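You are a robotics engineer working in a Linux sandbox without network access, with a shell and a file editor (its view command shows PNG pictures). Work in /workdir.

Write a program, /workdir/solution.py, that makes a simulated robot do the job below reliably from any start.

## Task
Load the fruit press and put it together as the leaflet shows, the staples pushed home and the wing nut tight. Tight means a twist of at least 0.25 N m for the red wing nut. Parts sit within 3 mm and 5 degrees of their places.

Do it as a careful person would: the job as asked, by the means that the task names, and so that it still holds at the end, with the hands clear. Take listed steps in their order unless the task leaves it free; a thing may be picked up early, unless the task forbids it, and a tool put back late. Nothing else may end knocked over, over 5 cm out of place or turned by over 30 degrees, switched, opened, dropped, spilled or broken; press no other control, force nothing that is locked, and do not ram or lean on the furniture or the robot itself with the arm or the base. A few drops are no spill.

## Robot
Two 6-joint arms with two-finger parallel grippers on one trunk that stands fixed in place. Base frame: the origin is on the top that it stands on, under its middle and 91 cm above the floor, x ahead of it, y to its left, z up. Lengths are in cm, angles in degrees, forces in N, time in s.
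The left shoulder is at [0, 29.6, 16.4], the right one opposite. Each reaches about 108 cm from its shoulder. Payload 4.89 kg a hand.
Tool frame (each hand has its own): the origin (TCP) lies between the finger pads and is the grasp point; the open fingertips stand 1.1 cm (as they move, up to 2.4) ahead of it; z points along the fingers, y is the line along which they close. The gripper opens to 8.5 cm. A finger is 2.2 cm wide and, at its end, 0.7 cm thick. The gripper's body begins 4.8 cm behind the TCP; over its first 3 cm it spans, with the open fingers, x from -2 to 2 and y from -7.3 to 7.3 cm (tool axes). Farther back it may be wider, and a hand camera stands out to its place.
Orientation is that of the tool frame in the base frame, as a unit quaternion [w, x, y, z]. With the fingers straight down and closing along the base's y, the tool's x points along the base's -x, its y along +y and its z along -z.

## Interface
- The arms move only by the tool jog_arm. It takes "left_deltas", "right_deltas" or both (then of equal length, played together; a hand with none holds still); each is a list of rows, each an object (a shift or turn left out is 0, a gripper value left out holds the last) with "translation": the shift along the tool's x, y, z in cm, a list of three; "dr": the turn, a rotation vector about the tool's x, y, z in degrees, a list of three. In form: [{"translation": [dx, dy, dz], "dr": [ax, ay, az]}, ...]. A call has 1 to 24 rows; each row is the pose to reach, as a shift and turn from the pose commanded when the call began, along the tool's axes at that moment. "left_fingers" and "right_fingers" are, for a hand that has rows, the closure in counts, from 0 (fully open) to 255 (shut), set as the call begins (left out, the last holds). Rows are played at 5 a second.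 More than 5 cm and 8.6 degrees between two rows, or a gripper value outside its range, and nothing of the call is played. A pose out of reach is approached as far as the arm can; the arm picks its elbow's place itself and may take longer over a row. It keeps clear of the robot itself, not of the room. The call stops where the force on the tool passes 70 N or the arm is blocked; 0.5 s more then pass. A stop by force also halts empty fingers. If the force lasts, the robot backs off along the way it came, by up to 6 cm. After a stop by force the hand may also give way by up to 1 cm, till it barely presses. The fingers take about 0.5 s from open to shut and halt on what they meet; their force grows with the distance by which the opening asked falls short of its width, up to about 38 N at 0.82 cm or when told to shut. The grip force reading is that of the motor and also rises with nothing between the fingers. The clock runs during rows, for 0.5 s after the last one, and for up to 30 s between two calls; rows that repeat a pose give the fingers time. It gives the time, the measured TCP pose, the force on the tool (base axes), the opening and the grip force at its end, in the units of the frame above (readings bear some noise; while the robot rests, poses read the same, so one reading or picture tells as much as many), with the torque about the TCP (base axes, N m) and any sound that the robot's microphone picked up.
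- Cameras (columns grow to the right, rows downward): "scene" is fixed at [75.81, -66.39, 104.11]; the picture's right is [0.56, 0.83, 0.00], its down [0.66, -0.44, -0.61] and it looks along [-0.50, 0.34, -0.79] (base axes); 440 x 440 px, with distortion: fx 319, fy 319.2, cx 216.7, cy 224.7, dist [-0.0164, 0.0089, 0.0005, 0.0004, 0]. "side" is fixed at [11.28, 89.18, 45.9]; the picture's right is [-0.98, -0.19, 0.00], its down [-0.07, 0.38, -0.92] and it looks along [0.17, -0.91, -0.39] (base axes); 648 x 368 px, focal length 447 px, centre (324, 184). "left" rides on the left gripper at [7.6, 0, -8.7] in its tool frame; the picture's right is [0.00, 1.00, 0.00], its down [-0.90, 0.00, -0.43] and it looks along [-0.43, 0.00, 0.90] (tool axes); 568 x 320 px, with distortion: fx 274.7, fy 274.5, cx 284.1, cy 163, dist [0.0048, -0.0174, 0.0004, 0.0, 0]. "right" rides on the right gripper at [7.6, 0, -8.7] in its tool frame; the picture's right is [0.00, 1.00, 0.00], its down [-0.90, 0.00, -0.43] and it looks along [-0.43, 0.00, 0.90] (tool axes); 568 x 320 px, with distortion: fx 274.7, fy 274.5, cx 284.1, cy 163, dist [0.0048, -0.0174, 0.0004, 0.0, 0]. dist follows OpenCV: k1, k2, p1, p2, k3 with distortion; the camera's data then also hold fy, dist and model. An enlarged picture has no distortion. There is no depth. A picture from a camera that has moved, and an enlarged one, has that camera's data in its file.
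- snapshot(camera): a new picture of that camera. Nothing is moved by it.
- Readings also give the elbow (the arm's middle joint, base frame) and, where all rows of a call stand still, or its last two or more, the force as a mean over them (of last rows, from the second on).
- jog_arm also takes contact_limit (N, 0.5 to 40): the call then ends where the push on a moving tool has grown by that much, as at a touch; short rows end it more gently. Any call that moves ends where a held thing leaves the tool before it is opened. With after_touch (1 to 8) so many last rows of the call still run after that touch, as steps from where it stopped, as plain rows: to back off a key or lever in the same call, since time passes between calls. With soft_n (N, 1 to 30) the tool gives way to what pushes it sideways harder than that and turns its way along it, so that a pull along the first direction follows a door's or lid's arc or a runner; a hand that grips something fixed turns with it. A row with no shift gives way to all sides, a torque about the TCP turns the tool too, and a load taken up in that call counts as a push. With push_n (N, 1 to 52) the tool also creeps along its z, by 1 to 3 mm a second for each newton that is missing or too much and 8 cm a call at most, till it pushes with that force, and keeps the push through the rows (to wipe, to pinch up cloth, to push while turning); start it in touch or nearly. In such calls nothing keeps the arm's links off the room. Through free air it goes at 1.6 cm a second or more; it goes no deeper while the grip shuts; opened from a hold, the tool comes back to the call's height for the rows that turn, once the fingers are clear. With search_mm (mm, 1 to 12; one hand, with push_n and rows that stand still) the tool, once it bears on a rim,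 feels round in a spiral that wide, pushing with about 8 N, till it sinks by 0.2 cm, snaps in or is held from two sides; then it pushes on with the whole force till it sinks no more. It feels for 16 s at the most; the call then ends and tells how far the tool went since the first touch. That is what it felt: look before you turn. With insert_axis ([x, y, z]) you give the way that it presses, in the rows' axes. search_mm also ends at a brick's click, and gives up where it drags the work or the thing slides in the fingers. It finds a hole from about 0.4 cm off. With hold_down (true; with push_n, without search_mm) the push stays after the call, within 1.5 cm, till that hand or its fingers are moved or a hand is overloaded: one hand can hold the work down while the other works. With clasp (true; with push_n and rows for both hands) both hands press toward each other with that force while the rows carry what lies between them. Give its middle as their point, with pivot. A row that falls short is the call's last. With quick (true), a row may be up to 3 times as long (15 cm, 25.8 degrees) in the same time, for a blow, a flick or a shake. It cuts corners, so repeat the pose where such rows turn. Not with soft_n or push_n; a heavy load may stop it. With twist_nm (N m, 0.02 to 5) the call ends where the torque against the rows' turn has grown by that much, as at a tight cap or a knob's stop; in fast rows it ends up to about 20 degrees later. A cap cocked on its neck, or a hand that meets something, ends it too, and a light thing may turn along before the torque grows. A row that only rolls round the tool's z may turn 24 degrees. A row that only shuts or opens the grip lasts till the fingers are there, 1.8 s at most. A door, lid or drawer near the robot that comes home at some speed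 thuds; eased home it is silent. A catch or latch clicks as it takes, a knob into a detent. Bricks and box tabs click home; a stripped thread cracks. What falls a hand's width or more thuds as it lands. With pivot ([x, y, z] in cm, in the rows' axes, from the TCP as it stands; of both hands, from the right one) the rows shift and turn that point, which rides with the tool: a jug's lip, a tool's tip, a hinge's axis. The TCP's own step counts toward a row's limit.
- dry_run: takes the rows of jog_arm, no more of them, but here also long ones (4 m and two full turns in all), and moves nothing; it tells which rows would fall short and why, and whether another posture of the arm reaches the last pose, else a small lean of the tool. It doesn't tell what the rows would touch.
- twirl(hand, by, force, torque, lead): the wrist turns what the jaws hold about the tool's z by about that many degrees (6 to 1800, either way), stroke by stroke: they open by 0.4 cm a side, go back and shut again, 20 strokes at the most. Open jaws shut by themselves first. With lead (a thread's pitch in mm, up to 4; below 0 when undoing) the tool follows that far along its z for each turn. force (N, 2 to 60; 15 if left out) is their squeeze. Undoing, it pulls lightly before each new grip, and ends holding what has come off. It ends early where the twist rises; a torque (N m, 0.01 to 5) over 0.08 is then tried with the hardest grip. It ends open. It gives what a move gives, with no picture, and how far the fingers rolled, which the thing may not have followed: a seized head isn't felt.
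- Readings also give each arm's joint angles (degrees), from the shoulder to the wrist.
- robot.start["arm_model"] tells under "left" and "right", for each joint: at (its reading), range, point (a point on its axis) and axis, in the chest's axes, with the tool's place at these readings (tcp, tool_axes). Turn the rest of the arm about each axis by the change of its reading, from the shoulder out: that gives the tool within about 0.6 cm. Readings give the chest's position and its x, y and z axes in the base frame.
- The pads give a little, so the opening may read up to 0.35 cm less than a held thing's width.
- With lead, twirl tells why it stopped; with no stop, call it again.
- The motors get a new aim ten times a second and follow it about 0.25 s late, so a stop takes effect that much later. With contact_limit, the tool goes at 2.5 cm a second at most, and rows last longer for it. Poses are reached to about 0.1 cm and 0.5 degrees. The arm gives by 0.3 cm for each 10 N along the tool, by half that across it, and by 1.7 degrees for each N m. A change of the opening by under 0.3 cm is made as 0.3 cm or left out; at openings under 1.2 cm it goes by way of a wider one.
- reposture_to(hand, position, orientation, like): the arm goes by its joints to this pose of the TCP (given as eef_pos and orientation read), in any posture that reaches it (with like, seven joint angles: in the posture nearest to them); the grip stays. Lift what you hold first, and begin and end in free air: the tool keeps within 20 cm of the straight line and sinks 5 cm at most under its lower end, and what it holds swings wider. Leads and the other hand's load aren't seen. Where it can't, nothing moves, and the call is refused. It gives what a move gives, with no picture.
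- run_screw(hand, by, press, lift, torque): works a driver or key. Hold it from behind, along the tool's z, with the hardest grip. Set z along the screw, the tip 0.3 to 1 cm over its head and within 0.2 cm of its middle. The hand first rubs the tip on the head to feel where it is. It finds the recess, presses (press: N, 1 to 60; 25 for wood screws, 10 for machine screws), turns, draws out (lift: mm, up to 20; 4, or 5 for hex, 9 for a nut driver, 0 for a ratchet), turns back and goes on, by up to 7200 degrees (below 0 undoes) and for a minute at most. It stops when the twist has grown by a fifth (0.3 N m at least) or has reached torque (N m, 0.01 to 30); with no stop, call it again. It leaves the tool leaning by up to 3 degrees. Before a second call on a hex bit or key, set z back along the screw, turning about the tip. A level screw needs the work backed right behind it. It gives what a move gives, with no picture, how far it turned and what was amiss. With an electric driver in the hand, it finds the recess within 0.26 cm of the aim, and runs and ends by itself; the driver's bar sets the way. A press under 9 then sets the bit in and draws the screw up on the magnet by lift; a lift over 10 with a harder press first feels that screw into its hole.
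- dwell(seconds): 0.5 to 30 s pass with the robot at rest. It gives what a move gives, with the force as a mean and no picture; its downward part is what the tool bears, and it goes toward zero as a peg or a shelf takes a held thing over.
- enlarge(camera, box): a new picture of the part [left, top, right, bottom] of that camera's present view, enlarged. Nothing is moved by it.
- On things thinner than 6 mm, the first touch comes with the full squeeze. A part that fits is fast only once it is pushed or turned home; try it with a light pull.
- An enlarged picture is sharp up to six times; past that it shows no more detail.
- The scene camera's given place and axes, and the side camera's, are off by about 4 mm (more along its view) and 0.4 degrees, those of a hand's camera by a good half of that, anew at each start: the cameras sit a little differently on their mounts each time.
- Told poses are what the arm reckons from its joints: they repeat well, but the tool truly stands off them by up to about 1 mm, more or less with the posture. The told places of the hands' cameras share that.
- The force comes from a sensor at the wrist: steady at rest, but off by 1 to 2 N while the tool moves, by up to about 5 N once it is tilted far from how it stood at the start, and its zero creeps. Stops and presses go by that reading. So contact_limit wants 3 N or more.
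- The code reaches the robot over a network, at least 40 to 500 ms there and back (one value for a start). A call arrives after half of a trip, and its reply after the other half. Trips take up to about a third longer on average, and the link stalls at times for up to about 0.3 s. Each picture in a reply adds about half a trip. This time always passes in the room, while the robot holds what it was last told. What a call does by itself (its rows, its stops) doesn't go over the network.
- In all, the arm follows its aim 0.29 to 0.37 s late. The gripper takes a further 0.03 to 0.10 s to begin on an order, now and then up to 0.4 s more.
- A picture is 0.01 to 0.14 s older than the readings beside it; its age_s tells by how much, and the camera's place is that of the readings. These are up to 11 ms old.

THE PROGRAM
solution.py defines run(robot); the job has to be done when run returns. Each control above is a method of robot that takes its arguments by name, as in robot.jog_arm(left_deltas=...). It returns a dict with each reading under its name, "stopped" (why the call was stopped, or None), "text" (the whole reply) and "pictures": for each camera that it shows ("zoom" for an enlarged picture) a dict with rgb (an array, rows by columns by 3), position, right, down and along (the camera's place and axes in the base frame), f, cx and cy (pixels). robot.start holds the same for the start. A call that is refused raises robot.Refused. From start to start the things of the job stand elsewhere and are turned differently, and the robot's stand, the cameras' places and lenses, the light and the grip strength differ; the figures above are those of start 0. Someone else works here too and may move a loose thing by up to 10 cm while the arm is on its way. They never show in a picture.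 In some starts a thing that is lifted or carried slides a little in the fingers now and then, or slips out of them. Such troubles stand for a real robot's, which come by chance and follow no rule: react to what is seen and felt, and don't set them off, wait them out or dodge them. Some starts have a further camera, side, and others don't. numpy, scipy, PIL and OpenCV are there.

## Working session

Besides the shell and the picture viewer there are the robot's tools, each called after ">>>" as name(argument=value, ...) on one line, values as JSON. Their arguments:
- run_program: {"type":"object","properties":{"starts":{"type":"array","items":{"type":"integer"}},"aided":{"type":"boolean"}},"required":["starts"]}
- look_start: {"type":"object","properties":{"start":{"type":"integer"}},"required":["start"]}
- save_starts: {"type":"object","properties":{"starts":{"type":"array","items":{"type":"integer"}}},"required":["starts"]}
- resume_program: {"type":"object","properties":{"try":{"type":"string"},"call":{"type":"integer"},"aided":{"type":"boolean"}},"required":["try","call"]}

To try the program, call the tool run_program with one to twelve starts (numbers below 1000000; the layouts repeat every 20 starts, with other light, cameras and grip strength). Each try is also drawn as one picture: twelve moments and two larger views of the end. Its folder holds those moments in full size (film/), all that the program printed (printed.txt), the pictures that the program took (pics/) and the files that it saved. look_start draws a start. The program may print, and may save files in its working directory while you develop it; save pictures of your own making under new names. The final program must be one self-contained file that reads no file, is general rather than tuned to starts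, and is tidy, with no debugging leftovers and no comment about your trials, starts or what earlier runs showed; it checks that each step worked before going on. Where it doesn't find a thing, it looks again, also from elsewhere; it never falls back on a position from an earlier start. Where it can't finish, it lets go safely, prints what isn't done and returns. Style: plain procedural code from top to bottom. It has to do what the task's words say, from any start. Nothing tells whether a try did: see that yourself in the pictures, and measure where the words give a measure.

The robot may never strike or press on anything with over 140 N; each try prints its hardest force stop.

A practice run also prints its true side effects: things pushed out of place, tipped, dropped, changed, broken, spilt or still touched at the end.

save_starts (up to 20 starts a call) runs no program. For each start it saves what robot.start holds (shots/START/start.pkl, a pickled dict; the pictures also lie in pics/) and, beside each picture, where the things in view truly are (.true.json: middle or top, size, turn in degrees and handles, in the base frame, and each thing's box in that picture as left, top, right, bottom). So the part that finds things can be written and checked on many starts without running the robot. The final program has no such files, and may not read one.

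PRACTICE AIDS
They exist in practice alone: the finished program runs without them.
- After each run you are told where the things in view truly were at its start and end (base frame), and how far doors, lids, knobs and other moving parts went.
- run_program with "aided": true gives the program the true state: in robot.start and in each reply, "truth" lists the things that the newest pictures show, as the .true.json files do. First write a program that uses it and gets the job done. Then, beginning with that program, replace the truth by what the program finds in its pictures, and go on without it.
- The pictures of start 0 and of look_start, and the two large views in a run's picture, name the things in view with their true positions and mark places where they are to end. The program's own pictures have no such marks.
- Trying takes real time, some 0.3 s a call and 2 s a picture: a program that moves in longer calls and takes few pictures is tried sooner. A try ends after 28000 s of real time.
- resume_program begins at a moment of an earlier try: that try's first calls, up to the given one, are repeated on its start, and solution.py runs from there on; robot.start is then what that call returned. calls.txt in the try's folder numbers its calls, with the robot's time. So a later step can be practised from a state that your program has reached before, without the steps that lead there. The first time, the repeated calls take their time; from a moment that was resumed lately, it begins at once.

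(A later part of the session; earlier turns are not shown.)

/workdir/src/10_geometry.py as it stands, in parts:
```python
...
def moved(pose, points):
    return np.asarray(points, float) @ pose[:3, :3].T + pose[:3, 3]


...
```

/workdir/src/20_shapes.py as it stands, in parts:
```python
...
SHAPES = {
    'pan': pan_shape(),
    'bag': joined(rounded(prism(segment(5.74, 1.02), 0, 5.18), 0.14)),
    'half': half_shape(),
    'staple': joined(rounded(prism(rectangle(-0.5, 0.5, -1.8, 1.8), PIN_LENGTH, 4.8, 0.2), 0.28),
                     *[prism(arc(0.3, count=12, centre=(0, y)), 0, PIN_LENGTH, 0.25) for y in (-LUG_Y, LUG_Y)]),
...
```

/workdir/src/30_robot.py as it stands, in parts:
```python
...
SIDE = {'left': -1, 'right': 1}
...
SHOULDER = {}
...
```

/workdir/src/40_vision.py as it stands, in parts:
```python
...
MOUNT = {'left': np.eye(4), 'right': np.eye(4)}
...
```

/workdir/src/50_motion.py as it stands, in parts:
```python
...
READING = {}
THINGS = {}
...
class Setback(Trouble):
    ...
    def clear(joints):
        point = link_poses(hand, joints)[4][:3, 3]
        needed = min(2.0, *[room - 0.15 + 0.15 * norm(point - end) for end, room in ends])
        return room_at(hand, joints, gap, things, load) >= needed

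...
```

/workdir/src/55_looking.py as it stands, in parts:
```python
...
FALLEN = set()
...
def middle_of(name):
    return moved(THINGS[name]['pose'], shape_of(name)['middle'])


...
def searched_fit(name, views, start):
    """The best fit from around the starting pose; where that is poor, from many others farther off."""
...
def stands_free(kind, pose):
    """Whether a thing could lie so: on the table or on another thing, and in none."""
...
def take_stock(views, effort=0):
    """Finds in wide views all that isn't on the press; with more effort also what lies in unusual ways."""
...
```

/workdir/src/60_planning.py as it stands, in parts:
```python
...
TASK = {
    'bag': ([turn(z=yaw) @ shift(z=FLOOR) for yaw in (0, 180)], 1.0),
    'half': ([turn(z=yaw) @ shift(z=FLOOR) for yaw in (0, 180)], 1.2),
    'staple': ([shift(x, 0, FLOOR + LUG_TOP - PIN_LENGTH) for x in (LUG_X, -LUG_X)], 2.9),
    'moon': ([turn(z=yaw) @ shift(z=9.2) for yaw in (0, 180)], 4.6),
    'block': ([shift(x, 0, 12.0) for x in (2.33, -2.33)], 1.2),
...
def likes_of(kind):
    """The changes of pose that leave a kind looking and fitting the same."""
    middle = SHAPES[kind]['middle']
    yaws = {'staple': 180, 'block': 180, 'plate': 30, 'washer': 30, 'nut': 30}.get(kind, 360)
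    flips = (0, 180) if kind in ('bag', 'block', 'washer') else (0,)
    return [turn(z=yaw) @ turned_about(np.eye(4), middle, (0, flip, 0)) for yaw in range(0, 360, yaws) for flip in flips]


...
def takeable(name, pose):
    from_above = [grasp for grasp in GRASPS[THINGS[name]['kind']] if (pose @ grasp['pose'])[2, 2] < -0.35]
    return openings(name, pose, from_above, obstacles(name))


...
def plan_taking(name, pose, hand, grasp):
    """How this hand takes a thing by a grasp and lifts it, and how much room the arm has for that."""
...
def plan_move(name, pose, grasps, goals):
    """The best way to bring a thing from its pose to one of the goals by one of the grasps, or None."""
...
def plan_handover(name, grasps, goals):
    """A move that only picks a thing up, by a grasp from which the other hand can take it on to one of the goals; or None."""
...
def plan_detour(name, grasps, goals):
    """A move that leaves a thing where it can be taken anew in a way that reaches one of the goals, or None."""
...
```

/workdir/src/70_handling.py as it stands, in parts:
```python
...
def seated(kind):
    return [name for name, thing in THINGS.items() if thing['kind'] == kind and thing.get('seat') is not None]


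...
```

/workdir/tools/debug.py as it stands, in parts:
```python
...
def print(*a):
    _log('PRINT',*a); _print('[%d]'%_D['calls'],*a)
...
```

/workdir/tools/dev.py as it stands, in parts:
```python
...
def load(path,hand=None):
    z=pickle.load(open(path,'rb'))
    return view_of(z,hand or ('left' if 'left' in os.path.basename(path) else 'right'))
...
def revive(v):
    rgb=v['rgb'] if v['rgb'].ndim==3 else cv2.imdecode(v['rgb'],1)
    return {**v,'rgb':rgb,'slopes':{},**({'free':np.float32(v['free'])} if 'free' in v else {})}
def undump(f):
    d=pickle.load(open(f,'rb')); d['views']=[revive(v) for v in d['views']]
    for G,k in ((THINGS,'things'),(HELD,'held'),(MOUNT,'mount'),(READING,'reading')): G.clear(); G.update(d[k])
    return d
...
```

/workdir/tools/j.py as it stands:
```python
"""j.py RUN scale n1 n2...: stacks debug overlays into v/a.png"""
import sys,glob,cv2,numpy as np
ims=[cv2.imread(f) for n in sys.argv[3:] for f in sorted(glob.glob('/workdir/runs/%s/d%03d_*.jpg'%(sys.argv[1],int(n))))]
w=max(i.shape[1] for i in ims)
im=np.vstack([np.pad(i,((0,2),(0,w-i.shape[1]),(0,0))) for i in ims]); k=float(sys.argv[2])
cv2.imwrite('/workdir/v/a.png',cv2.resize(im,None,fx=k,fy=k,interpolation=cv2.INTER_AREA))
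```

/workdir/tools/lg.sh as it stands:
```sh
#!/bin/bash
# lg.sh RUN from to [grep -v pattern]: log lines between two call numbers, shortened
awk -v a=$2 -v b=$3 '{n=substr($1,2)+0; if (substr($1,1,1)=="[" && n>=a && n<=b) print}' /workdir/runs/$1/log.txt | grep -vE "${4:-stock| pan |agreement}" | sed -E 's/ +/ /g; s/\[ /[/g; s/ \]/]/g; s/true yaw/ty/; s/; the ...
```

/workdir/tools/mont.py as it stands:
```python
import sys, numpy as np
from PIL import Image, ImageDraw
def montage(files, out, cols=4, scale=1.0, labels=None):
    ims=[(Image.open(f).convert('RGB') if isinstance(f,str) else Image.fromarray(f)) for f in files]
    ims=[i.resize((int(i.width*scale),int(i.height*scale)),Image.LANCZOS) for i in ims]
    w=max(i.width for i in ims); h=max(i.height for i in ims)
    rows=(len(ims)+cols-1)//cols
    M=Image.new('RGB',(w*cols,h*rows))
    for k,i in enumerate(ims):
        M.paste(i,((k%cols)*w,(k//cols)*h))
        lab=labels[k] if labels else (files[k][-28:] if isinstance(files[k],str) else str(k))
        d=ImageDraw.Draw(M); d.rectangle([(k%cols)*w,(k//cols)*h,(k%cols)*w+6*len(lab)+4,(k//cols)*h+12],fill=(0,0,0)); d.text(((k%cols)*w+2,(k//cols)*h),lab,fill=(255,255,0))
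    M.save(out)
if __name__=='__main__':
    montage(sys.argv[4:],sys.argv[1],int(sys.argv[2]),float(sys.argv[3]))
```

View /workdir/v/a.png

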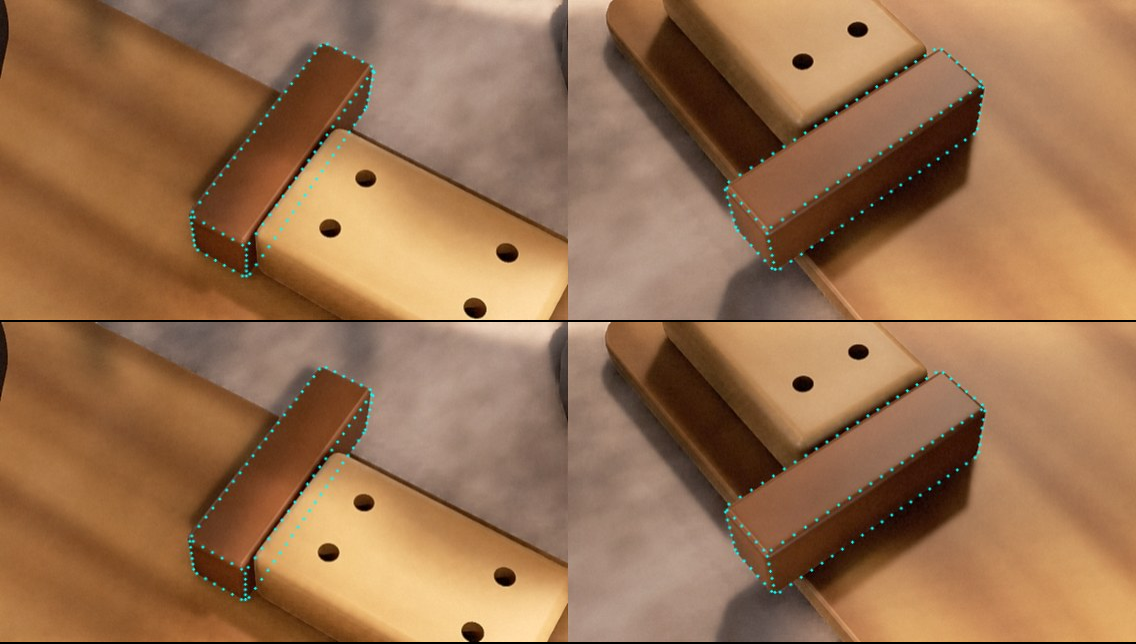

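```bash
cd /workdir && cat tools/t_plan.py | head -50; cat > tools/t_stuck.py <<'E'
"""t_stuck.py dump...: replays the planning after an examine dump"""
exec(open('/workdir/tools/dev.py').read())
for f in sys.argv[1:]:
    d=undump(f); name=d['name']; READING.update(tried=[],barred=[])
    for h in SIDE: SHOULDER[h]=np.array([0,-SIDE[h]*29.6,16.4])
    st=pickle.load(open('/workdir/shots/0/start.pkl','rb'))
    pose,score=searched_fit(name,d['views'],THINGS[name]['pose']); THINGS[name]['pose']=pose
    kind=THINGS[name]['kind']; taken=[THINGS[o]['seat'] for o in seated(kind)]
    goals=[THINGS['pan']['pose']@seat@like for n,seat in enumerate(TASK[kind][0]) if n not in taken for like in likes_of(kind)]
    G=takeable(name,pose); print(f,name,middle_of(name),'score %.2f'%score,'axes z',pose[2,:3],'takeable',len(G))
    for g in G[:14]:
        print('  ',g['number'],'%.2f'%g['merit'],(pose@g['pose'])[:3,2],['%.1f'%plan_taking(name,pose,h,g)['room'] for h in SIDE])
    t=time.time(); print(' move',bool(plan_move(name,pose,G,goals)),'detour',bool(plan_detour(name,G,goals)),'handover',bool(plan_handover(name,G,goals)),
       'clear',bool(plan_clearing(name,G)) if 'plan_clearing' in globals() else None,'%.0fs'%(time.time()-t))
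E
grep -n "SHOULDER" tools/t_plan.py; python3 - <<'E'
import pickle,numpy as np
for i in (0,6,15,17,19):
    s=pickle.load(open(f'/workdir/shots/{i}/start.pkl','rb')); print(i,[np.array(s['arm_model'][h]['point'][0])+s['chest position'] for h in('left','right')])
E
```

```text
"""t_plan.py [filter]: plans the whole job from the saved first surveys"""
exec(open('/workdir/tools/t_stock.py').read().split("def one(")[0])
def stock(f):
    c='/tmp/stock_%s.pkl'%f.split('/')[-2]
    if not os.path.exists(c):
        V,T=loadsurvey(f); take_stock(V); pickle.dump(THINGS,open(c,'wb'))
    T=pickle.load(open(c,'rb')); THINGS.clear(); THINGS.update(T); READING.update(tried=[],barred=[],time=0)
def plan(name):
    kind=THINGS[name]['kind']; t0=time.time()
    taken=[THINGS[o]['seat'] for o in seated(kind)]
    places=[(n,seat@like) for n,seat in enumerate(TASK[kind][0]) if n not in taken for like in likes_of(kind)]
    goals,grasps=[THINGS['pan']['pose']@p for n,p in places],takeable(name,THINGS[name]['pose'])
    move=plan_move(name,THINGS[name]['pose'],grasps,goals); how=''
    if not move:
        d=plan_detour(name,grasps,goals)
        if d: how='DETOUR(%s room %.1f slant %d)'%(d['hand'][0],d['room'],d['slant']); move=plan_move(name,d['goal'],takeable(name,d['goal']),goals)
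        else:
            h=plan_handover(name,grasps,goals); how='HANDOVER' if h else 'NONE(%d grasps)'%len(grasps)
            if h: move=plan_passing(name,h['hand'],h['grasp'],goals,h['parking'])
    i=next(i for i,g in enumerate(goals) if g is move['goal']) if move else 0
    return how,places[i][0],goals[i],time.time()-t0,move
def one(f):
    stock(f); out=[]; tt=0
    for kind in TASK:
        for name in sorted([n for n in THINGS if THINGS[n]['kind']==kind],key=lambda n:-THINGS[n]['score']):
            how,seat,goal,dt,move=plan(name); tt+=dt
            if move and move.get('room',9)<1.8 or move and move.get('slant'): how+=' %s room %.1f slant %d'%(move['hand'][0],move['room'],move['slant'])
            if how: out.append('%s %s %.0fs'%(name,how,dt))
            THINGS[name].update(pose=goal,seat=seat)
    return '%s %.0fs '%(f.split('/')[-2],tt)+' | '.join(out)
if __name__=='__main__':
    with Pool(2) as p: print('\n'.join(p.map(one,files(),1)))
0 [array([ 5.98, 42.01, 16.4 ]), array([  5.98, -41.99,  16.4 ])]
6 [array([ 6.01, 42.01, 16.4 ]), array([  6.01, -41.99,  16.4 ])]
15 [array([ 6. , 42. , 16.4]), array([  6. , -42. ,  16.4])]
17 [array([ 6.01, 42.  , 16.4 ]), array([  6.01, -42.  ,  16.4 ])]
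19 [array([ 6.01, 41.99, 16.4 ]), array([  6.01, -42.01,  16.4 ])]
```

```bash
cd /workdir && sed -i '/for h in SIDE: SHOULDER/d;/shots.0.start/d' tools/t_stuck.py && ls runs/022_start119/f*examine* runs/022_start102/f*examine* | tr '\n' ' '; python3 tools/t_stuck.py runs/022_start106/f438_examine.pkl runs/022_start115/f503_examine.pkl runs/022_start117/f558_examine.pkl runs/022_start119/f728_examine.pkl
```

```text
runs/022_start102/f073_examine.pkl runs/022_start102/f1043_examine.pkl runs/022_start102/f1096_examine.pkl runs/022_start102/f1148_examine.pkl runs/022_start102/f116_examine.pkl runs/022_start102/f1199_examine.pkl runs/022_start102/f167_examine.pkl runs/022_start102/f216_examine.pkl runs/022_start102/f264_examine.pkl runs/022_start102/f313_examine.pkl runs/022_start102/f385_examine.pkl runs/022_start102/f443_examine.pkl runs/022_start102/f499_examine.pkl runs/022_start102/f560_examine.pkl runs/022_start102/f628_examine.pkl runs/022_start102/f711_examine.pkl runs/022_start102/f758_examine.pkl runs/022_start102/f819_examine.pkl runs/022_start102/f897_examine.pkl runs/022_start102/f948_examine.pkl runs/022_start102/f998_examine.pkl runs/022_start119/f1044_examine.pkl runs/022_start119/f1101_examine.pkl runs/022_start119/f112_examine.pkl runs/022_start119/f157_examine.pkl runs/022_start119/f259_examine.pkl runs/022_start119/f297_examine.pkl runs/022_start119/f340_examine.pkl runs/022_start119/f445_examine.pkl runs/022_start119/f561_examine.pkl runs/022_start119/f606_examine.pkl runs/022_start119/f655_examine.pkl runs/022_start119/f728_examine.pkl runs/022_start119/f778_examine.pkl runs/022_start119/f836_examine.pkl runs/022_start119/f885_examine.pkl runs/022_start119/f939_examine.pkl runs/022_start119/f993_examine.pkl runs/022_start106/f438_examine.pkl staple 1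 [14.66 29.91  1.06] score 0.75 axes z [-0.92  0.38  0.03] takeable 0
 move False detour False handover False clear None 0s
runs/022_start115/f503_examine.pkl staple 1 [37.35 -4.28 10.64] score 0.72 axes z [-0.47 -0.87  0.13] takeable 0
 move False detour False handover False clear None 0s
runs/022_start117/f558_examine.pkl staple 2 [34.89 -5.01 10.97] score 0.68 axes z [-0.01  1.    0.01] takeable 0
 move False detour False handover False clear None 0s
runs/022_start119/f728_examine.pkl staple 2 [38.47  1.65 10.91] score 0.71 axes z [-0.01  1.    0.02] takeable 0
 move False detour False handover False clear None 0s
```

```bash
cd /workdir && tools/lg.sh 022_start102 325 900 "stock (bag|pan|board|leaf|wash|nut|moon)| pan |SHORT|state" 175 | grep -vE "held|grip view" | head -90
```

```text
[329 663s] DROP staple 2 [-1.58 3.94 -0.]
[332 668s] closed 0.00
[332 668s] fall staple 2 [37.59 14.21 2.48] yaw 88.3 tilt 0.2 | err [-10.91 -3.59 1.98] ty -63 tilt 90
[372 735s] stock staple 1 0.83 [38.69 -6.19 11.66] yaw -91.7 tilt 2.0 | err [-0.01 0.01 -0.04] ty 88 tilt 0
[372 735s] stock half 1 0.75 [35.25 2.22 8.14] yaw 88.1 tilt 0.2 | err [-0.05 0.12 -0.16] ty 88 tilt 0
[372 735s] stock half 2 0.72 [42.66 1.87 8.19] yaw -92.4 tilt 0.1 | err [0.06 0.07 -0.11] ty -92 tilt 0
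[372 735s] stock plate 0.58 [46.67 -33.38 2.43] yaw -1.9 tilt 1.4 | err [-0.03 -0.08 0.03] ty -166 tilt 0
[372 735s] stock staple 2 0.38 [48.57 17.77 0.49] yaw -61.4 tilt 92.9 | err [0.07 -0.03 -0.01] ty -63 tilt 90
[372 735s] stock block 1 0.56 [18.3 16.39 1.18] yaw 1.0 tilt 0.4 | err [-0. -0.01 -0.02] ty -179 tilt 0
[372 735s] stock block 2 0.41 [23.39 51.52 1.96] yaw 28.2 tilt 10.6 | err [0.09 0.02 -0.04] ty 28 tilt 10
[379 777s] seat staple 1 0.79 ok off [0.15 0.09 0.51 0.67] [8.38 0.02 9.18] [38.68 -6.28 11.58] yaw -92.2 tilt 0.7 | err [-0.02 -0.08 -0.12] ty 88 tilt 0
[385 792s] examine staple 2 2 0.69 [48.52 17.76 0.48] yaw -61.7 tilt 92.1 | err [0.02 -0.04 -0.02] ty -63 tilt 90
[385 792s] detour staple 2 None
[385 792s] passing staple 2 left 30 (8, array([33.41, -29.66, 26.37]), array([-0.28, -0.5 , -0.82]), array([-0.26, 0.96, 0.11]))
[387 798s] take staple 2 left 60 tip [-0.17 0. 3.] no 30 tilt 28 open 5.4 room 3.0 slant 0
[391 807s] closed 3.60
[396 815s] passing staple 2 left 30 (8, array([33.41, -29.66, 26.37]), array([-0.28, -0.49, -0.83]), array([-0.26, 0.96, 0.11]))
[404 835s] closed 1.01
[430 884s] touch 0.01 [1. -1.6 -0.4]
[431 884s] STOP right the force on the tool changed by as much as F [0.9, -1.8, 1.2] T [0.2, 0.08, 0.04] gap 1.01
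[431 886s] pushed True -0.04 [0.9 -1.8 1.2]
[438 892s] seat staple 2 0.83 ok off [0.1 0.04 0.59 2.02] [-8.18 0.18 9.23] [39.25 10.17 11.63] yaw -91.1 tilt 2.0 | err [0.05 -0.03 -0.07] ty -91 tilt 0
[443 905s] examine moon 1 2 0.81 [16.82 -6.35 1.34] yaw 107.8 tilt 0.8 | err [0.02 0.05 -0.06] ty 108 tilt 0
[452 927s] take moon 1 left 110 tip [-0.5 3.17 1.97] no 71 tilt 30 open 3.2 room 3.0 slant 0
[456 935s] closed 1.33
[484 983s] touch -0.00 [0.4 -1. -0.4]
[486 983s] seat moon 1 0.68 ok off [0.02 0.06 0.18 0.38] [0.07 -0.05 9.12] [42.36 1.87 10.52] yaw -91.9 tilt 0.4 | err [0.06 -0.03 -0.18] ty -92 tilt 0
[492 989s] seat moon 1 0.81 ok off [0.09 0.12 0.24 0.37] [0.06 -0.06 9.1] [42.38 1.87 10.47] yaw -91.9 tilt 0.4 | err [0.08 -0.03 -0.13] ty -92 tilt 0
[499 1006s] examine moon 2 2 0.84 [36.44 -19.06 2.61] yaw -100.9 tilt 0.3 | err [-0.06 -0.06 0.01] ty -101 tilt 0
[508 1029s] take moon 2 left 160 tip [0.5 3.17 1.97] no 126 tilt 30 open 3.2 room 3.0 slant 0
[512 1037s] closed 1.33
[540 1085s] touch -0.01 [0.2 -0.8 2.9]
[542 1085s] seat moon 2 0.68 ok off [0.04 0.05 0.17 0.66] [0.02 0.04 9.14] [35.57 2.12 10.53] yaw 88.5 tilt 0.7 | err [0.07 0.02 -0.07] ty 89 tilt 0
[548 1090s] seat moon 2 0.79 ok off [0.07 0.08 0.17 0.51] [0.04 0.05 9.14] [35.56 2.09 10.5] yaw 88.5 tilt 0.5 | err [0.06 -0.01 -0.1] ty 89 tilt 0
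[560 1114s] examine block 1 2 0.84 [18.34 16.41 1.12] yaw 0.7 tilt 0.5 | err [0.04 0.01 -0.08] ty -179 tilt 0
[562 1120s] take block 1 left 60 tip [0. -2.3 0.54] no 56 tilt 10 open 4.0 room 3.0 slant 0
[566 1128s] closed 0.00
[567 1129s] PRINT the fingers did not close on the block 1 as they should
[601 1192s] stock staple 1 0.79 [38.75 -6.31 11.58] yaw -92.2 tilt 0.7 | err [0.05 -0.11 -0.12] ty 88 tilt 0
[601 1192s] stock half 1 0.75 [35.29 2.13 8.16] yaw 88.1 tilt 0.5 | err [-0.01 -0.07 -0.14] ty 88 tilt 0
[601 1192s] stock half 2 0.72 [42.64 1.84 8.16] yaw -92.3 tilt 0.6 | err [0.14 -0.06 -0.14] ty -92 tilt 0
[601 1192s] stock staple 2 0.83 [39.33 10.22 11.63] yaw -91.1 tilt 2.0 | err [0.13 0.02 -0.07] ty -91 tilt 0
[601 1192s] stock plate 0.60 [46.65 -33.37 2.38] yaw -2.4 tilt 1.2 | err [-0.05 -0.07 -0.02] ty -166 tilt 0
[601 1192s] stock block 1 0.59 [15.7 23.79 1.12] yaw -142.1 tilt 179.9 | err [0. -0.01 -0.08] ty -179 tilt 0
[601 1192s] stock block 2 0.38 [23.35 51.55 1.84] yaw 28.5 tilt 10.3 | err [0.05 0.05 -0.16] ty 28 tilt 10
[611 1241s] seat moon 1 0.82 ok off [0.11 0.07 0.08 0.4] [0.09 -0.07 9.16] [42.36 1.86 10.52] yaw -91.8 tilt 0.4 | err [0.06 -0.04 -0.08] ty -92 tilt 0
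[618 1255s] seat moon 2 0.78 ok off [0.08 0.08 0.12 0.23] [0.06 0.04 9.13] [35.55 2.1 10.51] yaw 88.4 tilt 0.2 | err [0.05 0. -0.09] ty 89 tilt 0
[628 1276s] examine block 1 2 0.83 [15.76 23.8 1.13] yaw -29.7 tilt 179.9 | err [0.06 0. -0.07] ty -179 tilt 0
[635 1296s] take block 1 right 110 tip [-0. -2.3 1.86] no 296 tilt 10 open 4.0 room 3.0 slant 0
[639 1304s] closed 2.20
[648 1324s] DROP block 1 [-5.78 6.03 -0.]
[651 1329s] closed 0.00
[651 1329s] fall block 1 [33.14 5.76 13.47] yaw 30.4 tilt 179.7 | err [12.54 -6.44 12.37] ty 112 tilt 90
[687 1394s] stock staple 1 0.79 [38.75 -6.28 11.58] yaw -92.2 tilt 0.7 | err [0.05 -0.08 -0.12] ty 88 tilt 0
[687 1394s] stock half 1 0.75 [35.29 2.16 8.16] yaw 88.0 tilt 0.5 | err [-0.01 0.06 -0.14] ty 88 tilt 0
[687 1394s] stock half 2 0.72 [42.64 1.87 8.16] yaw -92.4 tilt 0.6 | err [0.14 -0.03 -0.14] ty -92 tilt 0
[687 1394s] stock staple 2 0.83 [39.33 10.25 11.63] yaw -91.1 tilt 2.0 | err [0.13 0.05 -0.07] ty -91 tilt 0
[687 1394s] stock plate 0.58 [46.67 -33.37 2.4] yaw -3.2 tilt 1.4 | err [-0.03 -0.07 0.] ty -166 tilt 0
[687 1394s] stock block 1 0.63 [20.64 12.22 1.03] yaw 92.6 tilt 91.6 | err [0.04 0.02 -0.07] ty 112 tilt 90
[687 1394s] stock block 2 0.39 [23.37 51.54 1.91] yaw 145.4 tilt 169.0 | err [0.07 0.04 -0.09] ty 28 tilt 10
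[696 1441s] seat moon 1 0.80 ok off [0.1 0.06 0.15 0.4] [0.09 -0.03 9.12] [42.38 1.88 10.53] yaw -91.9 tilt 0.4 | err [0.08 -0.02 -0.07] ty -92 tilt 0
[703 1453s] seat moon 2 0.78 ok off [0.07 0.1 0.17 0.07] [0.04 0.04 9.1] [35.49 2.1 10.48] yaw 88.5 tilt 0.1 | err [-0.01 -0. -0.12] ty 89 tilt 0
[711 1474s] examine block 2 2 0.79 [23.41 51.49 1.9] yaw 144.2 tilt 169.0 | err [0.11 -0.01 -0.1] ty 28 tilt 10
[714 1485s] take block 2 left 60 tip [-0. 2.3 1.67] no 266 tilt 30 open 4.0 room 1.6 slant 8
[718 1493s] closed 2.20
[742 1533s] touch -0.03 [0.1 1.2 1.4]
[744 1533s] seat block 2 0.72 ok off [0.08 0.01 0.48 0.32] [2.35 0.07 14.41] [39.01 -0.27 13.21] yaw 125.3 tilt 179.7 | err [0.11 0.03 -0.09] ty 89 tilt 1
[750 1538s] seat block 2 0.77 ok off [0.07 0.07 0.29 3.7] [2.41 0.07 14.32] [39.01 -0.23 13.13] yaw 97.1 tilt 176.3 | err [0.11 0.07 -0.07] ty 88 tilt 0
[758 1556s] examine block 1 2 0.85 [20.64 12.29 0.99] yaw 92.6 tilt 87.7 | err [0.04 0.09 -0.11] ty 112 tilt 90
[758 1556s] detour block 1 None
[758 1556s] passing block 1 left 366 (76, array([42.94, -22.38, 25.06]), array([0.79, -0.3 , -0.53]), array([-0.2 , 0.69, -0.69]))
[760 1564s] take block 1 left 60 tip [0.75 0. 1.2] no 366 tilt 2 open 4.2 room 3.0 slant 0
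[764 1572s] closed 2.42
[769 1580s] passing block 1 left 366 (60, array([44.74, 26.83, 23.2]), array([0.04, -0.93, -0.36]), array([0.34, 0.37, -0.87]))
[780 1609s] closed 2.20
[803 1646s] touch -0.02 [0.1 -1. -0.3]
[805 1646s] seat block 1 0.73 ok off [0.03 0. 0.23 0.23] [-2.31 0.03 12.] [39.01 4.31 13.2] yaw -91.5 tilt 0.2 | err [0.01 -0.09 0.] ty -92 tilt 179
[811 1651s] seat block 1 0.75 ok off [0.09 0.08 0.16 0.8] [-2.31 0.07 11.93] [39.09 4.33 13.13] yaw -91.9 tilt 0.8 | err [0.09 -0.07 -0.07] ty -92 tilt 180
[819 1671s] examine plate 2 0.84 [46.68 -33.33 2.37] yaw -0.3 tilt 0.4 | err [-0.02 -0.03 -0.03] ty -166 tilt 0
[822 1683s] take plate right 60 tip [0. 0. 1.] no 120 tilt 0 open 5.2 room 3.0 slant 0
[826 1690s] closed 3.33
[832 1701s] DROP plate [0.83 -3.8 -0.]
[835 1706s] closed 0.00
[835 1706s] fall plate [39.83 -1.75 20.] yaw 28.1 tilt 0.3 | err [-0.17 1.15 5.2] ty -141 tilt 23
[876 1780s] stock staple 1 0.79 [38.69 -6.33 11.58] yaw -92.2 tilt 0.7 | err [0.09 0.47 -0.12] ty 88 tilt 11
[876 1780s] stock half 1 0.75 [35.23 2.11 8.16] yaw 88.0 tilt 0.5 | err [0.03 0.41 -0.34] ty 89 tilt 2
[876 1780s] stock half 2 0.72 [42.59 1.82 8.16] yaw -92.4 tilt 0.6 | err [0.09 0.32 -0.34] ty -92 tilt 2
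[876 1780s] stock staple 2 0.83 [39.28 10.2 11.63] yaw -91.1 tilt 2.0 | err [0.18 0.6 -0.67] ty -92 tilt 2
[876 1780s] stock block 1 0.75 [39.09 4.33 13.13] yaw -91.9 tilt 0.8 | err [0.09 0.03 -0.07] ty -92 tilt 180
[876 1780s] stock block 2 0.77 [38.93 -0.31 13.13] yaw 97.1 tilt 176.3 | err [0.03 -0.51 -0.07] ty 101 tilt 0
```

```bash
cd /workdir && tools/lg.sh 022_start103 705 900 "stock (bag|pan|board|leaf|wash|nut|moon|half|stap|plate)| pan |SHORT|state" 200 | head -30; python3 tools/j.py 022_start103 0.9 809; echo; tools/lg.sh 022_start119 250 345 "stock| pan |SHORT|state" 200 | head -30
```

```text
[706 1544s] held block 1 1 0.70 gap 2.21 slip [0.04 0.03 0.05] [0.04 -0.37 0.05] [12.81 24.12 12.26] yaw -11.6 tilt 178.7 | err [0.01 0.12 -0.04] ty -4 tilt 1
[707 1548s] DROP block 1 [-3.35 2.89 -0.]
[710 1553s] closed 0.00
[710 1553s] PRINT the held thing left the tool
[710 1553s] fall block 1 [34.97 -0.44 20.08] yaw -55.0 tilt 179.8 | err [-0.03 1.06 3.98] ty 98 tilt 64
[751 1627s] stock block 1 0.50 [26.58 45.68 1.27] yaw 81.0 tilt 178.4 | err [-0.12 0.08 0.07] ty -57 tilt 0
[751 1627s] stock block 2 0.24 [27.51 34.48 2.61] yaw -17.0 tilt 177.2 | err [0.81 -11.12 1.41] ty -57 tilt 0
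[761 1676s] seat moon 1 0.66 ok off [0.02 0.03 0.19 0.34] [0. 0. 9.15] [34.91 -0.84 10.56] yaw 89.1 tilt 0.3 | err [-0.09 0.06 -0.04] ty 89 tilt 0
[767 1686s] seat moon 2 0.77 ok off [0.1 0.06 0.38 0.14] [0.06 0.05 9.13] [41.86 -1.12 10.53] yaw -91.5 tilt 0.1 | err [-0.04 -0.02 -0.07] ty -91 tilt 0
[775 1706s] examine block 1 2 0.79 [26.63 45.59 1.25] yaw 119.5 tilt 178.9 | err [-0.07 -0.01 0.05] ty -57 tilt 0
[777 1713s] take block 1 left 60 tip [-0. -2.3 1.86] no 297 tilt 10 open 4.0 room 2.0 slant 0
[781 1721s] closed 2.21
[782 1721s] held block 1 1 0.72 gap 2.21 slip [-0.03 -0. 0.16] [0.2 -0.98 -0.28] [26.54 45.54 1.14] yaw 53.2 tilt 178.8 | err [-0.16 -0.06 -0.06] ty -57 tilt 0
[786 1729s] held block 1 1 0.77 gap 2.21 slip [-0.09 0.01 0.24] [0.25 -1.29 -0.17] [26.48 45.49 12.23] yaw 38.6 tilt 178.7 | err [-0.22 -0.11 -0.17] ty -57 tilt 1
[798 1752s] held block 1 2 0.78 gap 2.21 slip [0.03 -0.01 0.04] [0.25 -0.84 -0.34] [38.53 -3.79 22.89] yaw -92.4 tilt 179.7 | err [0.03 0.01 -0.01] ty -91 tilt 1
[804 1759s] held block 1 2 0.36 gap 2.21 slip [-0.12 -0.03 0.3] [0.23 -0.76 -0.44] [38.34 -3.73 14.35] yaw -1.1 tilt 179.9 | err [-1.66 0.07 -2.65] ty -91 tilt 54
[807 1765s] STOP left the force on the tool changed by as much as F [-0.6, -0.2, -0.2] T [0.02, -0.07, 0.04] gap 2.21
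[807 1767s] touch 0.32 [-0.6 -0.2 -0.2]
[809 1767s] PRINT the block 1 is not to be seen in the fingers
[813 1776s] held block 1 1 0.52 gap 2.21 slip [0.09 -0.03 0.33] [0.25 -1.15 -0.4] [38.51 -3.11 22.7] yaw -48.0 tilt 179.5 | err [-1.69 0.09 -2.8] ty -91 tilt 59
[820 1796s] held block 1 1 0.57 gap 2.21 slip [0.19 0.04 -0.14] [-1.47 2.8 -3.99] [27.03 45.48 12.54] yaw -113.5 tilt 175.4 | err [-0.97 -1.02 -2.56] ty -57 tilt 58
[823 1804s] STOP left the force on the tool changed by as much as F [-0.3, -0.3, 0.0] T [0.05, -0.07, 0.04] gap 2.21
[823 1806s] touch 0.72 [-0.3 -0.3 0.]
[858 1873s] stock block 1 0.50 [36.12 -1.32 13.15] yaw 50.8 tilt 106.9 | err [0.02 0.08 0.05] ty -1 tilt 76
[858 1873s] stock block 2 0.45 [25.09 45.21 1.27] yaw 150.3 tilt 177.9 | err [-0.21 0.01 0.07] ty -61 tilt 0
[870 1922s] seat moon 1 0.68 ok off [0.07 0.04 0.07 0.23] [0.05 0.05 9.15] [34.94 -0.84 10.55] yaw 88.8 tilt 0.2 | err [-0.06 0.06 -0.05] ty 89 tilt 0
[876 1930s] seat moon 2 0.75 ok off [0.14 0.07 0.02 0.24] [0.11 -0.08 9.14] [41.71 -1.09 10.51] yaw -91.1 tilt 0.2 | err [-0.09 0.01 -0.09] ty -91 tilt 0
[882 1944s] examine block 1 2 0.80 [36.09 -1.33 13.07] yaw 48.4 tilt 104.3 | err [-0.01 0.07 -0.03] ty -1 tilt 76
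[882 1944s] detour block 1 None
[882 1944s] passing block 1 left 388 (56, array([44.74, 26.83, 23.2]), array([-0.1 , -0.95, -0.3]), array([-0.26, 0.35, -0.9]))

[254 627s] seat bag 1 0.76 ok off [0.05 0.01 0.22 0.59] [0.08 0.03 3.99] [39.09 4.85 6.6] yaw -86.9 tilt 0.6 | err [-0.01 -0.05 -0.] ty -87 tilt 0
[259 641s] examine bag 2 2 0.72 [32.08 1.53 6.93] yaw 91.7 tilt 6.1 | err [-0.12 0.03 -0.07] ty 92 tilt 4
[267 658s] take bag 2 right 60 tip [-2.2 3.32 1.88] no 96 tilt 11 open 5.6 room 3.0 slant 0
[271 664s] closed 4.54
[272 664s] held bag 2 1 0.70 gap 4.54 slip [-0.15 0.04 -0.03] [0.19 0.43 0.31] [32.15 1.58 6.86] yaw 92.6 tilt 5.5 | err [0.05 0.08 -0.14] ty 92 tilt 4
[276 676s] held bag 2 1 0.67 gap 4.54 slip [-0.1 0.06 -0.07] [0.39 0.55 0.34] [32.15 1.57 24.62] yaw 92.6 tilt 5.6 | err [0.05 0.07 -0.08] ty 92 tilt 4
[282 682s] held bag 2 2 0.63 gap 4.54 slip [-0.07 0.08 -0.21] [0.9 -0.42 0.28] [31.79 4.43 24.33] yaw 93.0 tilt 1.4 | err [-0.01 0.03 0.13] ty 93 tilt 2
[282 682s] PRINT the bag 2 has turned too far in the fingers
[283 682s] held bag 2 1 0.67 gap 4.54 slip [-0.04 0.07 -0.13] [1.17 0.18 0.13] [31.8 4.4 24.22] yaw 93.0 tilt 1.1 | err [-0. 0. 0.02] ty 93 tilt 2
[288 696s] held bag 2 1 0.60 gap 4.54 slip [-0.19 0.08 -0.01] [1.37 0.83 -0.13] [52.18 -38. 13.53] yaw 0.1 tilt 0.8 | err [0.18 -0. -0.07] ty 0 tilt 1
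[291 704s] STOP right the force on the tool changed by as much as F [0.3, 0.7, -1.2] T [-0.09, 0.14, 0.0] gap 4.54
[291 706s] touch 0.01 [0.3 0.7 -1.2]
[297 718s] examine bag 2 2 0.67 [51.96 -38.01 2.6] yaw -0.5 tilt 0.8 | err [0.06 -0.11 0.] ty -1 tilt 0
[300 725s] take bag 2 right 60 tip [2.2 3.32 1.88] no 78 tilt 16 open 6.4 room 3.0 slant 0
[304 733s] closed 4.54
[305 733s] held bag 2 1 0.69 gap 4.54 slip [0.08 -0.02 0.02] [-0.42 0.02 -0.33] [51.82 -38.04 2.61] yaw -0.5 tilt 0.8 | err [0.02 -0.04 0.01] ty -1 tilt 0
[309 741s] held bag 2 1 0.67 gap 4.54 slip [0.07 -0.04 0.01] [-0.46 -0.17 -0.43] [51.8 -38.05 13.66] yaw -0.4 tilt 1.1 | err [-0. -0.05 -0.04] ty -1 tilt 0
[318 757s] held bag 2 2 0.74 gap 4.54 slip [0.05 0.03 -0.02] [0.6 0.68 -0.15] [31.93 4.5 24.11] yaw 93.3 tilt 1.0 | err [0.03 -0. 0.11] ty 93 tilt 1
[324 767s] held bag 2 2 0.72 gap 4.54 slip [0.14 0.02 0.03] [0.51 -0.85 -0.48] [31.99 4.53 7.47] yaw 93.0 tilt 1.9 | err [0.09 -0.07 -0.03] ty 93 tilt 1
[326 773s] touch 0.11 [-0.2 0.5 1.5]
[328 773s] held bag 2 2 0.74 gap 4.54 slip [0.17 0.01 0.07] [0.48 -0.29 -0.54] [32.49 4.48 6.69] yaw 93.1 tilt 0.6 | err [0.09 -0.12 -0.01] ty 93 tilt 1
[328 773s] seat bag 2 0.74 ok off [0.04 0.1 0.16 0.57] [0.04 0.03 4.11] [32.49 4.48 6.69] yaw 93.1 tilt 0.6 | err [0.09 -0.12 -0.01] ty 93 tilt 1
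[334 779s] seat bag 2 0.75 ok off [0.08 0.02 0.11 2.08] [-0.05 -0.17 3.9] [32.37 4.56 6.61] yaw 93.0 tilt 2.1 | err [-0.03 -0.04 0.01] ty 93 tilt 0
[340 795s] examine half 1 2 0.77 [34.76 35.84 5.39] yaw -89.1 tilt 0.2 | err [0.06 0.04 -0.11] ty -89 tilt 0
[342 803s] take half 1 left 60 tip [1.86 6.26 6.45] no 128 tilt 30 open 2.6 room 3.0 slant 0
```

View /workdir/v/a.png

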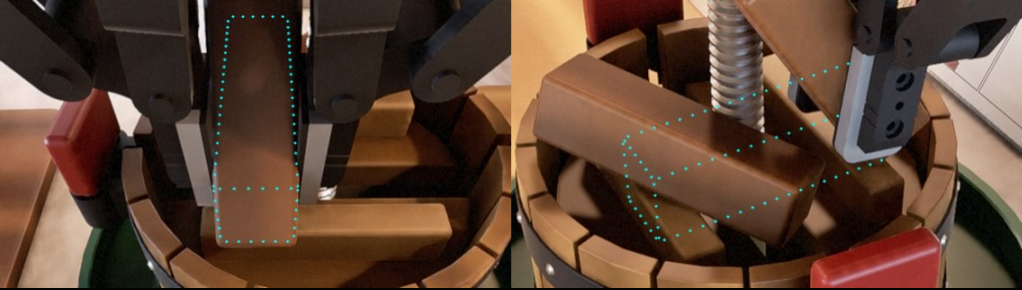

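```bash
cd /workdir && tools/lg.sh 022_start117 430 545 " pan |SHORT|state|held" 160 | grep -E "nut|washer|staple 2|board"; python3 tools/j.py 022_start117 0.9 503; cat tools/t_later.py; cat tools/t_stock.py
```

```text
[433 915s] stock board 1 0.49 [35.28 25.54 0.6] yaw 95.6 tilt 0.0
[433 915s] stock board 2 0.46 [36.72 -31.5 0.6] yaw 90.7 tilt 0.0
[433 915s] stock nut 0.42 [35.19 -35.15 2.98] yaw 0.3 tilt 0.7 | err [-0.11 0.05 0.28] ty 1 tilt 0
[433 915s] stock washer 0.45 [35.24 -41.95 2.38] yaw 0.6 tilt 1.6 | err [-0.06 0.05 0.18] ty -89 tilt 0
[433 915s] stock staple 2 0.22 [36.25 -36.15 2.85] yaw -97.0 tilt 82.6 | err [1.35 -31.15 -8.15] ty 91 tilt 90
[503 1075s] poor fit staple 2 0.53 [37.99 -35.73 4.57] yaw -95.8 tilt 85.3 | err [4.99 -24.13 -7.13] ty -90 tilt 0
[503 1075s] examine staple 2 2 0.53 [37.99 -35.73 4.57] yaw -95.8 tilt 85.3 | err [4.99 -24.13 -7.13] ty -90 tilt 0
[503 1075s] detour staple 2 None
[503 1075s] PRINT there is no way to take the staple 2
[540 1142s] stock board 1 0.51 [35.28 25.57 0.6] yaw 95.6 tilt 0.0
[540 1142s] stock board 2 0.47 [36.74 -31.45 0.6] yaw 90.6 tilt 0.0
[540 1142s] stock nut 0.42 [35.2 -35.14 2.94] yaw 0.2 tilt 1.4 | err [-0.1 0.06 0.24] ty 1 tilt 0
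[540 1142s] stock washer 0.47 [35.25 -41.93 2.36] yaw -1.7 tilt 2.6 | err [-0.05 0.07 0.16] ty -89 tilt 0
[540 1142s] stock staple 2 0.28 [34.95 -4.91 11.16] yaw 90.2 tilt 89.6 | err [0.05 0.09 0.16] ty 91 tilt 90
"""t_later.py filters...: take_stock with effort on saved surveys; lists what is missing or differs from any known truth"""
exec(open('/workdir/tools/dev.py').read())
from multiprocessing import Pool
cv2.setNumThreads(1)
def one(f):
    V,T,M,TR=pickle.load(open(f,'rb')); THINGS.clear(); THINGS.update(T); MOUNT.update(M); V=[revive(v) for v in V]
    known=truth(int(f.split('start')[1].split('/')[0]))+[dict(t,kind=KIND.get(t['name'])) for t in TR]
    t0=time.time(); take_stock(V,1); out=[]
    for k in TASK:
        names=[n for n in THINGS if THINGS[n]['kind']==k]
        if len(names)<KINDS[k][0]: out.append('missing '+k)
        for n in names:
            if 'seat' in THINGS[n]: continue
            d,t=min([(norm(middle_of(n)-t['centre']),t) for t in known if t['kind']==k],key=lambda x:x[0])
            if d>0.5: out.append('%s d%.1f %s tilt %.0f (%.2f)'%(n,d,middle_of(n),tilt_of(THINGS[n]['pose']),THINGS[n]['score']))
    return '%s %.0fs '%(f[14:],time.time()-t0)+' | '.join(out)
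F=[f for f in sorted(glob.glob('/workdir/runs/*/survey*.pkl')) if any(x in f for x in sys.argv[1:]) and int(f.split('survey')[-1][:-4])>50]
with Pool(2) as p:
    for l in p.imap(one,F): print(l,flush=True)
"""t_stock.py [all] [filter]: take_stock on the saved first surveys"""
exec(open('/workdir/tools/dev.py').read())
from multiprocessing import Pool
cv2.setNumThreads(1)
if os.path.exists('/tmp/variant2.py'): exec(open('/tmp/variant2.py').read())
def files():
    out=[]
    for r in sorted(glob.glob('/workdir/runs/*')):
        f=sorted(glob.glob(r+'/survey*.pkl'),key=lambda f:int(f.split('survey')[-1][:-4]))
        if len(f)>1 and int(f[1].split('survey')[-1][:-4])<75: out.append(f[1])
    return [f for f in out if len(sys.argv)<3 or any(x in f for x in sys.argv[2:])]
def loadsurvey(f):
    V,T,M,_=pickle.load(open(f,'rb')); THINGS.clear(); THINGS['pan']=T['pan']; MOUNT.update(M)
    return [revive(v) for v in V],truth(int(f.split('start')[1].split('/')[0]))
def one(f):
    V,T=loadsurvey(f); t0=time.time()
    take_stock(V,sys.argv[1]=='all'); out=[]; sc={}
    for t in T:
        k=t['kind']
        if k=='pan': continue
        c=[(norm(middle_of(n)-t['centre']),n) for n in THINGS if THINGS[n]['kind']==k]
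        d,n=min(c) if c else (99,None)
        s=THINGS[n].get('score',0) if n else 0
        dt=abs(tilt_of(THINGS[n]['pose'])-t['tilt']) if n else 0
        if d>0.5 or dt>12 and k!='block': out.append('%s %.1f/%d(%.2f)'%(k,d,dt,s))
        else: sc[k]=min(sc.get(k,1),s)
    return '%s %2.0fs '%(f.split('/')[-2].replace('start',''),time.time()-t0)+' '.join('%s%02d'%(k[:2],100*sc.get(k,0)) for k in list(TASK)+['leaflet'])+' B%s '%[int(100*t['score']) for t in THINGS.values() if t['kind']=='board']+' | '.join(out)
if __name__=='__main__':
    with Pool(2) as p: print('\n'.join(p.map(one,files(),1)))
```

View /workdir/v/a.png

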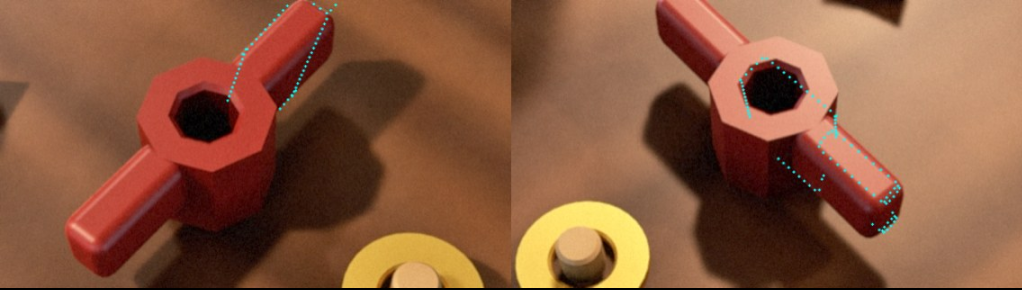

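```bash
cd /workdir && cp -r src /tmp/src_022 && cat tools/sub.py && cat > tools/t_fall2.py <<'E'
"""t_fall2.py: replays the surveys after a fall; lists the best candidates of the fallen kind"""
exec(open('/workdir/tools/dev.py').read())
from multiprocessing import Pool
import re
cv2.setNumThreads(1)
def cases():
    for r in sorted(glob.glob('/workdir/runs/02[2-9]*')):
        L=open(r+'/log.txt').read().split('\n'); S=sorted(int(f.split('survey')[-1][:-4]) for f in glob.glob(r+'/survey*.pkl')); n=0
        for l in L:
            if 'PRINT' in l and 'drops' not in l: n+=1
            m=re.match(r'\[(\d+) \d+s\] fall (\w+)[ \d]*\[(.*?)\].*err \[(.*?)\]',l)
            if m:
                c=int(m[1]); true=np.array(m[3].split(),float)-np.array(m[4].split(),float)
                for s in [s for s in S if s>c][:1]:
                    if len(sys.argv)<2 or any(x in '%s/%d'%(r,s) for x in sys.argv[1:]): yield r+'/survey%d.pkl'%s,m[2],true,n
def one(a):
    f,K,true,n=a
    V,T,M,TR=pickle.load(open(f,'rb')); THINGS.clear(); THINGS.update(T); MOUNT.update(M); V=[revive(v) for v in V]; FALLEN.clear(); FALLEN.add(K)
    global matches_in
    seen=[]; old=matches_in
    def spy(volume,views,kind,groups):
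        r=old(volume,views,kind,groups)
        if kind==K: seen.extend((s,p,stands_free(K,p)) for s,p in r)
        return r
    matches_in=spy; t0=time.time(); take_stock(V,max(n,1)); matches_in=old
    seen.sort(key=lambda x:-x[0]); mid=SHAPES[K]['middle']
    got=' | '.join('%s %.2f'%(middle_of(x).round(1),t['score']) for x,t in THINGS.items() if t['kind']==K and t.get('seat') is None)
    hit=[('%.2f%s'%(s,'' if ok else 'x')) for s,p,ok in seen if norm(moved(p,mid)-true)<0.8][:2]
    ok=any(norm(middle_of(x)-true)<0.8 for x,t in THINGS.items() if t['kind']==K)
    return '%s %s %s %.0fs true %s scores %s got %s'%('ok  ' if ok else 'MISS',f[14:],K,time.time()-t0,true.round(1),hit,got)
with Pool(2) as p:
    for l in p.imap(one,list(cases())): print(l,flush=True)
E
timeout 570 python3 tools/t_fall2.py
```

```text
"""sub(file, old, new): exact single replacement in a source file"""
def sub(f,old,new,n=1):
    p='/workdir/'+f if '/' in f else '/workdir/src/'+f
    s=open(p).read()
    assert s.count(old)>=1 and (n==0 or s.count(old)==n), (f,old[:60],s.count(old))
    open(p,'w').write(s.replace(old,new))
def between(f,a,b,new):
    p='/workdir/'+f if '/' in f else '/workdir/src/'+f
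    s=open(p).read(); i=s.index(a); j=s.index(b,i+1) if b else len(s)
    open(p,'w').write(s[:i]+new+s[j:])
MISS 022_start101/survey215.pkl half 85s true [39.2  3.8 12.8] scores [] got [34.4 30.   5.4] 0.32
ok   022_start102/survey372.pkl staple 70s true [48.5 17.8  0.5] scores ['0.38'] got [48.6 17.8  0.5] 0.38
ok   022_start102/survey687.pkl block 61s true [20.6 12.2  1.1] scores ['0.63', '0.63'] got [20.6 12.2  1. ] 0.63 | [23.4 51.5  1.9] 0.39
ok   022_start102/survey876.pkl plate 52s true [40.  -2.9 14.8] scores ['0.57', '0.22'] got [40.  -2.8 14.8] 0.57
ok   022_start103/survey130.pkl bag 67s true [44.3 -3.7  6.7] scores ['0.42', '0.40'] got [44.3 -3.7  6.7] 0.42 | [13.8 -2.3  2.7] 0.37
ok   022_start103/survey344.pkl half 107s true [41.9 -1.1  8.3] scores [] got [31.3 19.5  4.6] 0.39
ok   022_start103/survey621.pkl moon 79s true [35.  -0.9 10.6] scores ['0.48x'] got [ 33.4 -19.7   2.7] 0.49
MISS 022_start103/survey751.pkl block 76s true [35.  -1.5 16.1] scores [] got [26.6 45.7  1.3] 0.50 | [27.5 34.5  2.6] 0.24
ok   022_start106/survey203.pkl bag 74s true [36.6 -0.4  7.6] scores ['0.44', '0.44'] got [36.7 -0.5  7.7] 0.44
ok   022_start106/survey416.pkl staple 74s true [14.6 30.   1.1] scores ['0.23'] got [14.8 30.   1. ] 0.23 | [19.8 44.1  4.2] 0.19
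ok   022_start111/survey127.pkl bag 66s true [38.9 -6.   7.8] scores ['0.55', '0.55'] got [38.9 -6.1  7.8] 0.55 | [ 39.9 -18.8   3.9] 0.51
ok   022_start111/survey369.pkl half 128s true [37.7  0.2  8.3] scores [] got [18.6 16.3  4.8] 0.33
ok   022_start111/survey672.pkl moon 87s true [37.5  0.3 10.6] scores [] got [ 18.1 -17.5   1.4] 0.35
```

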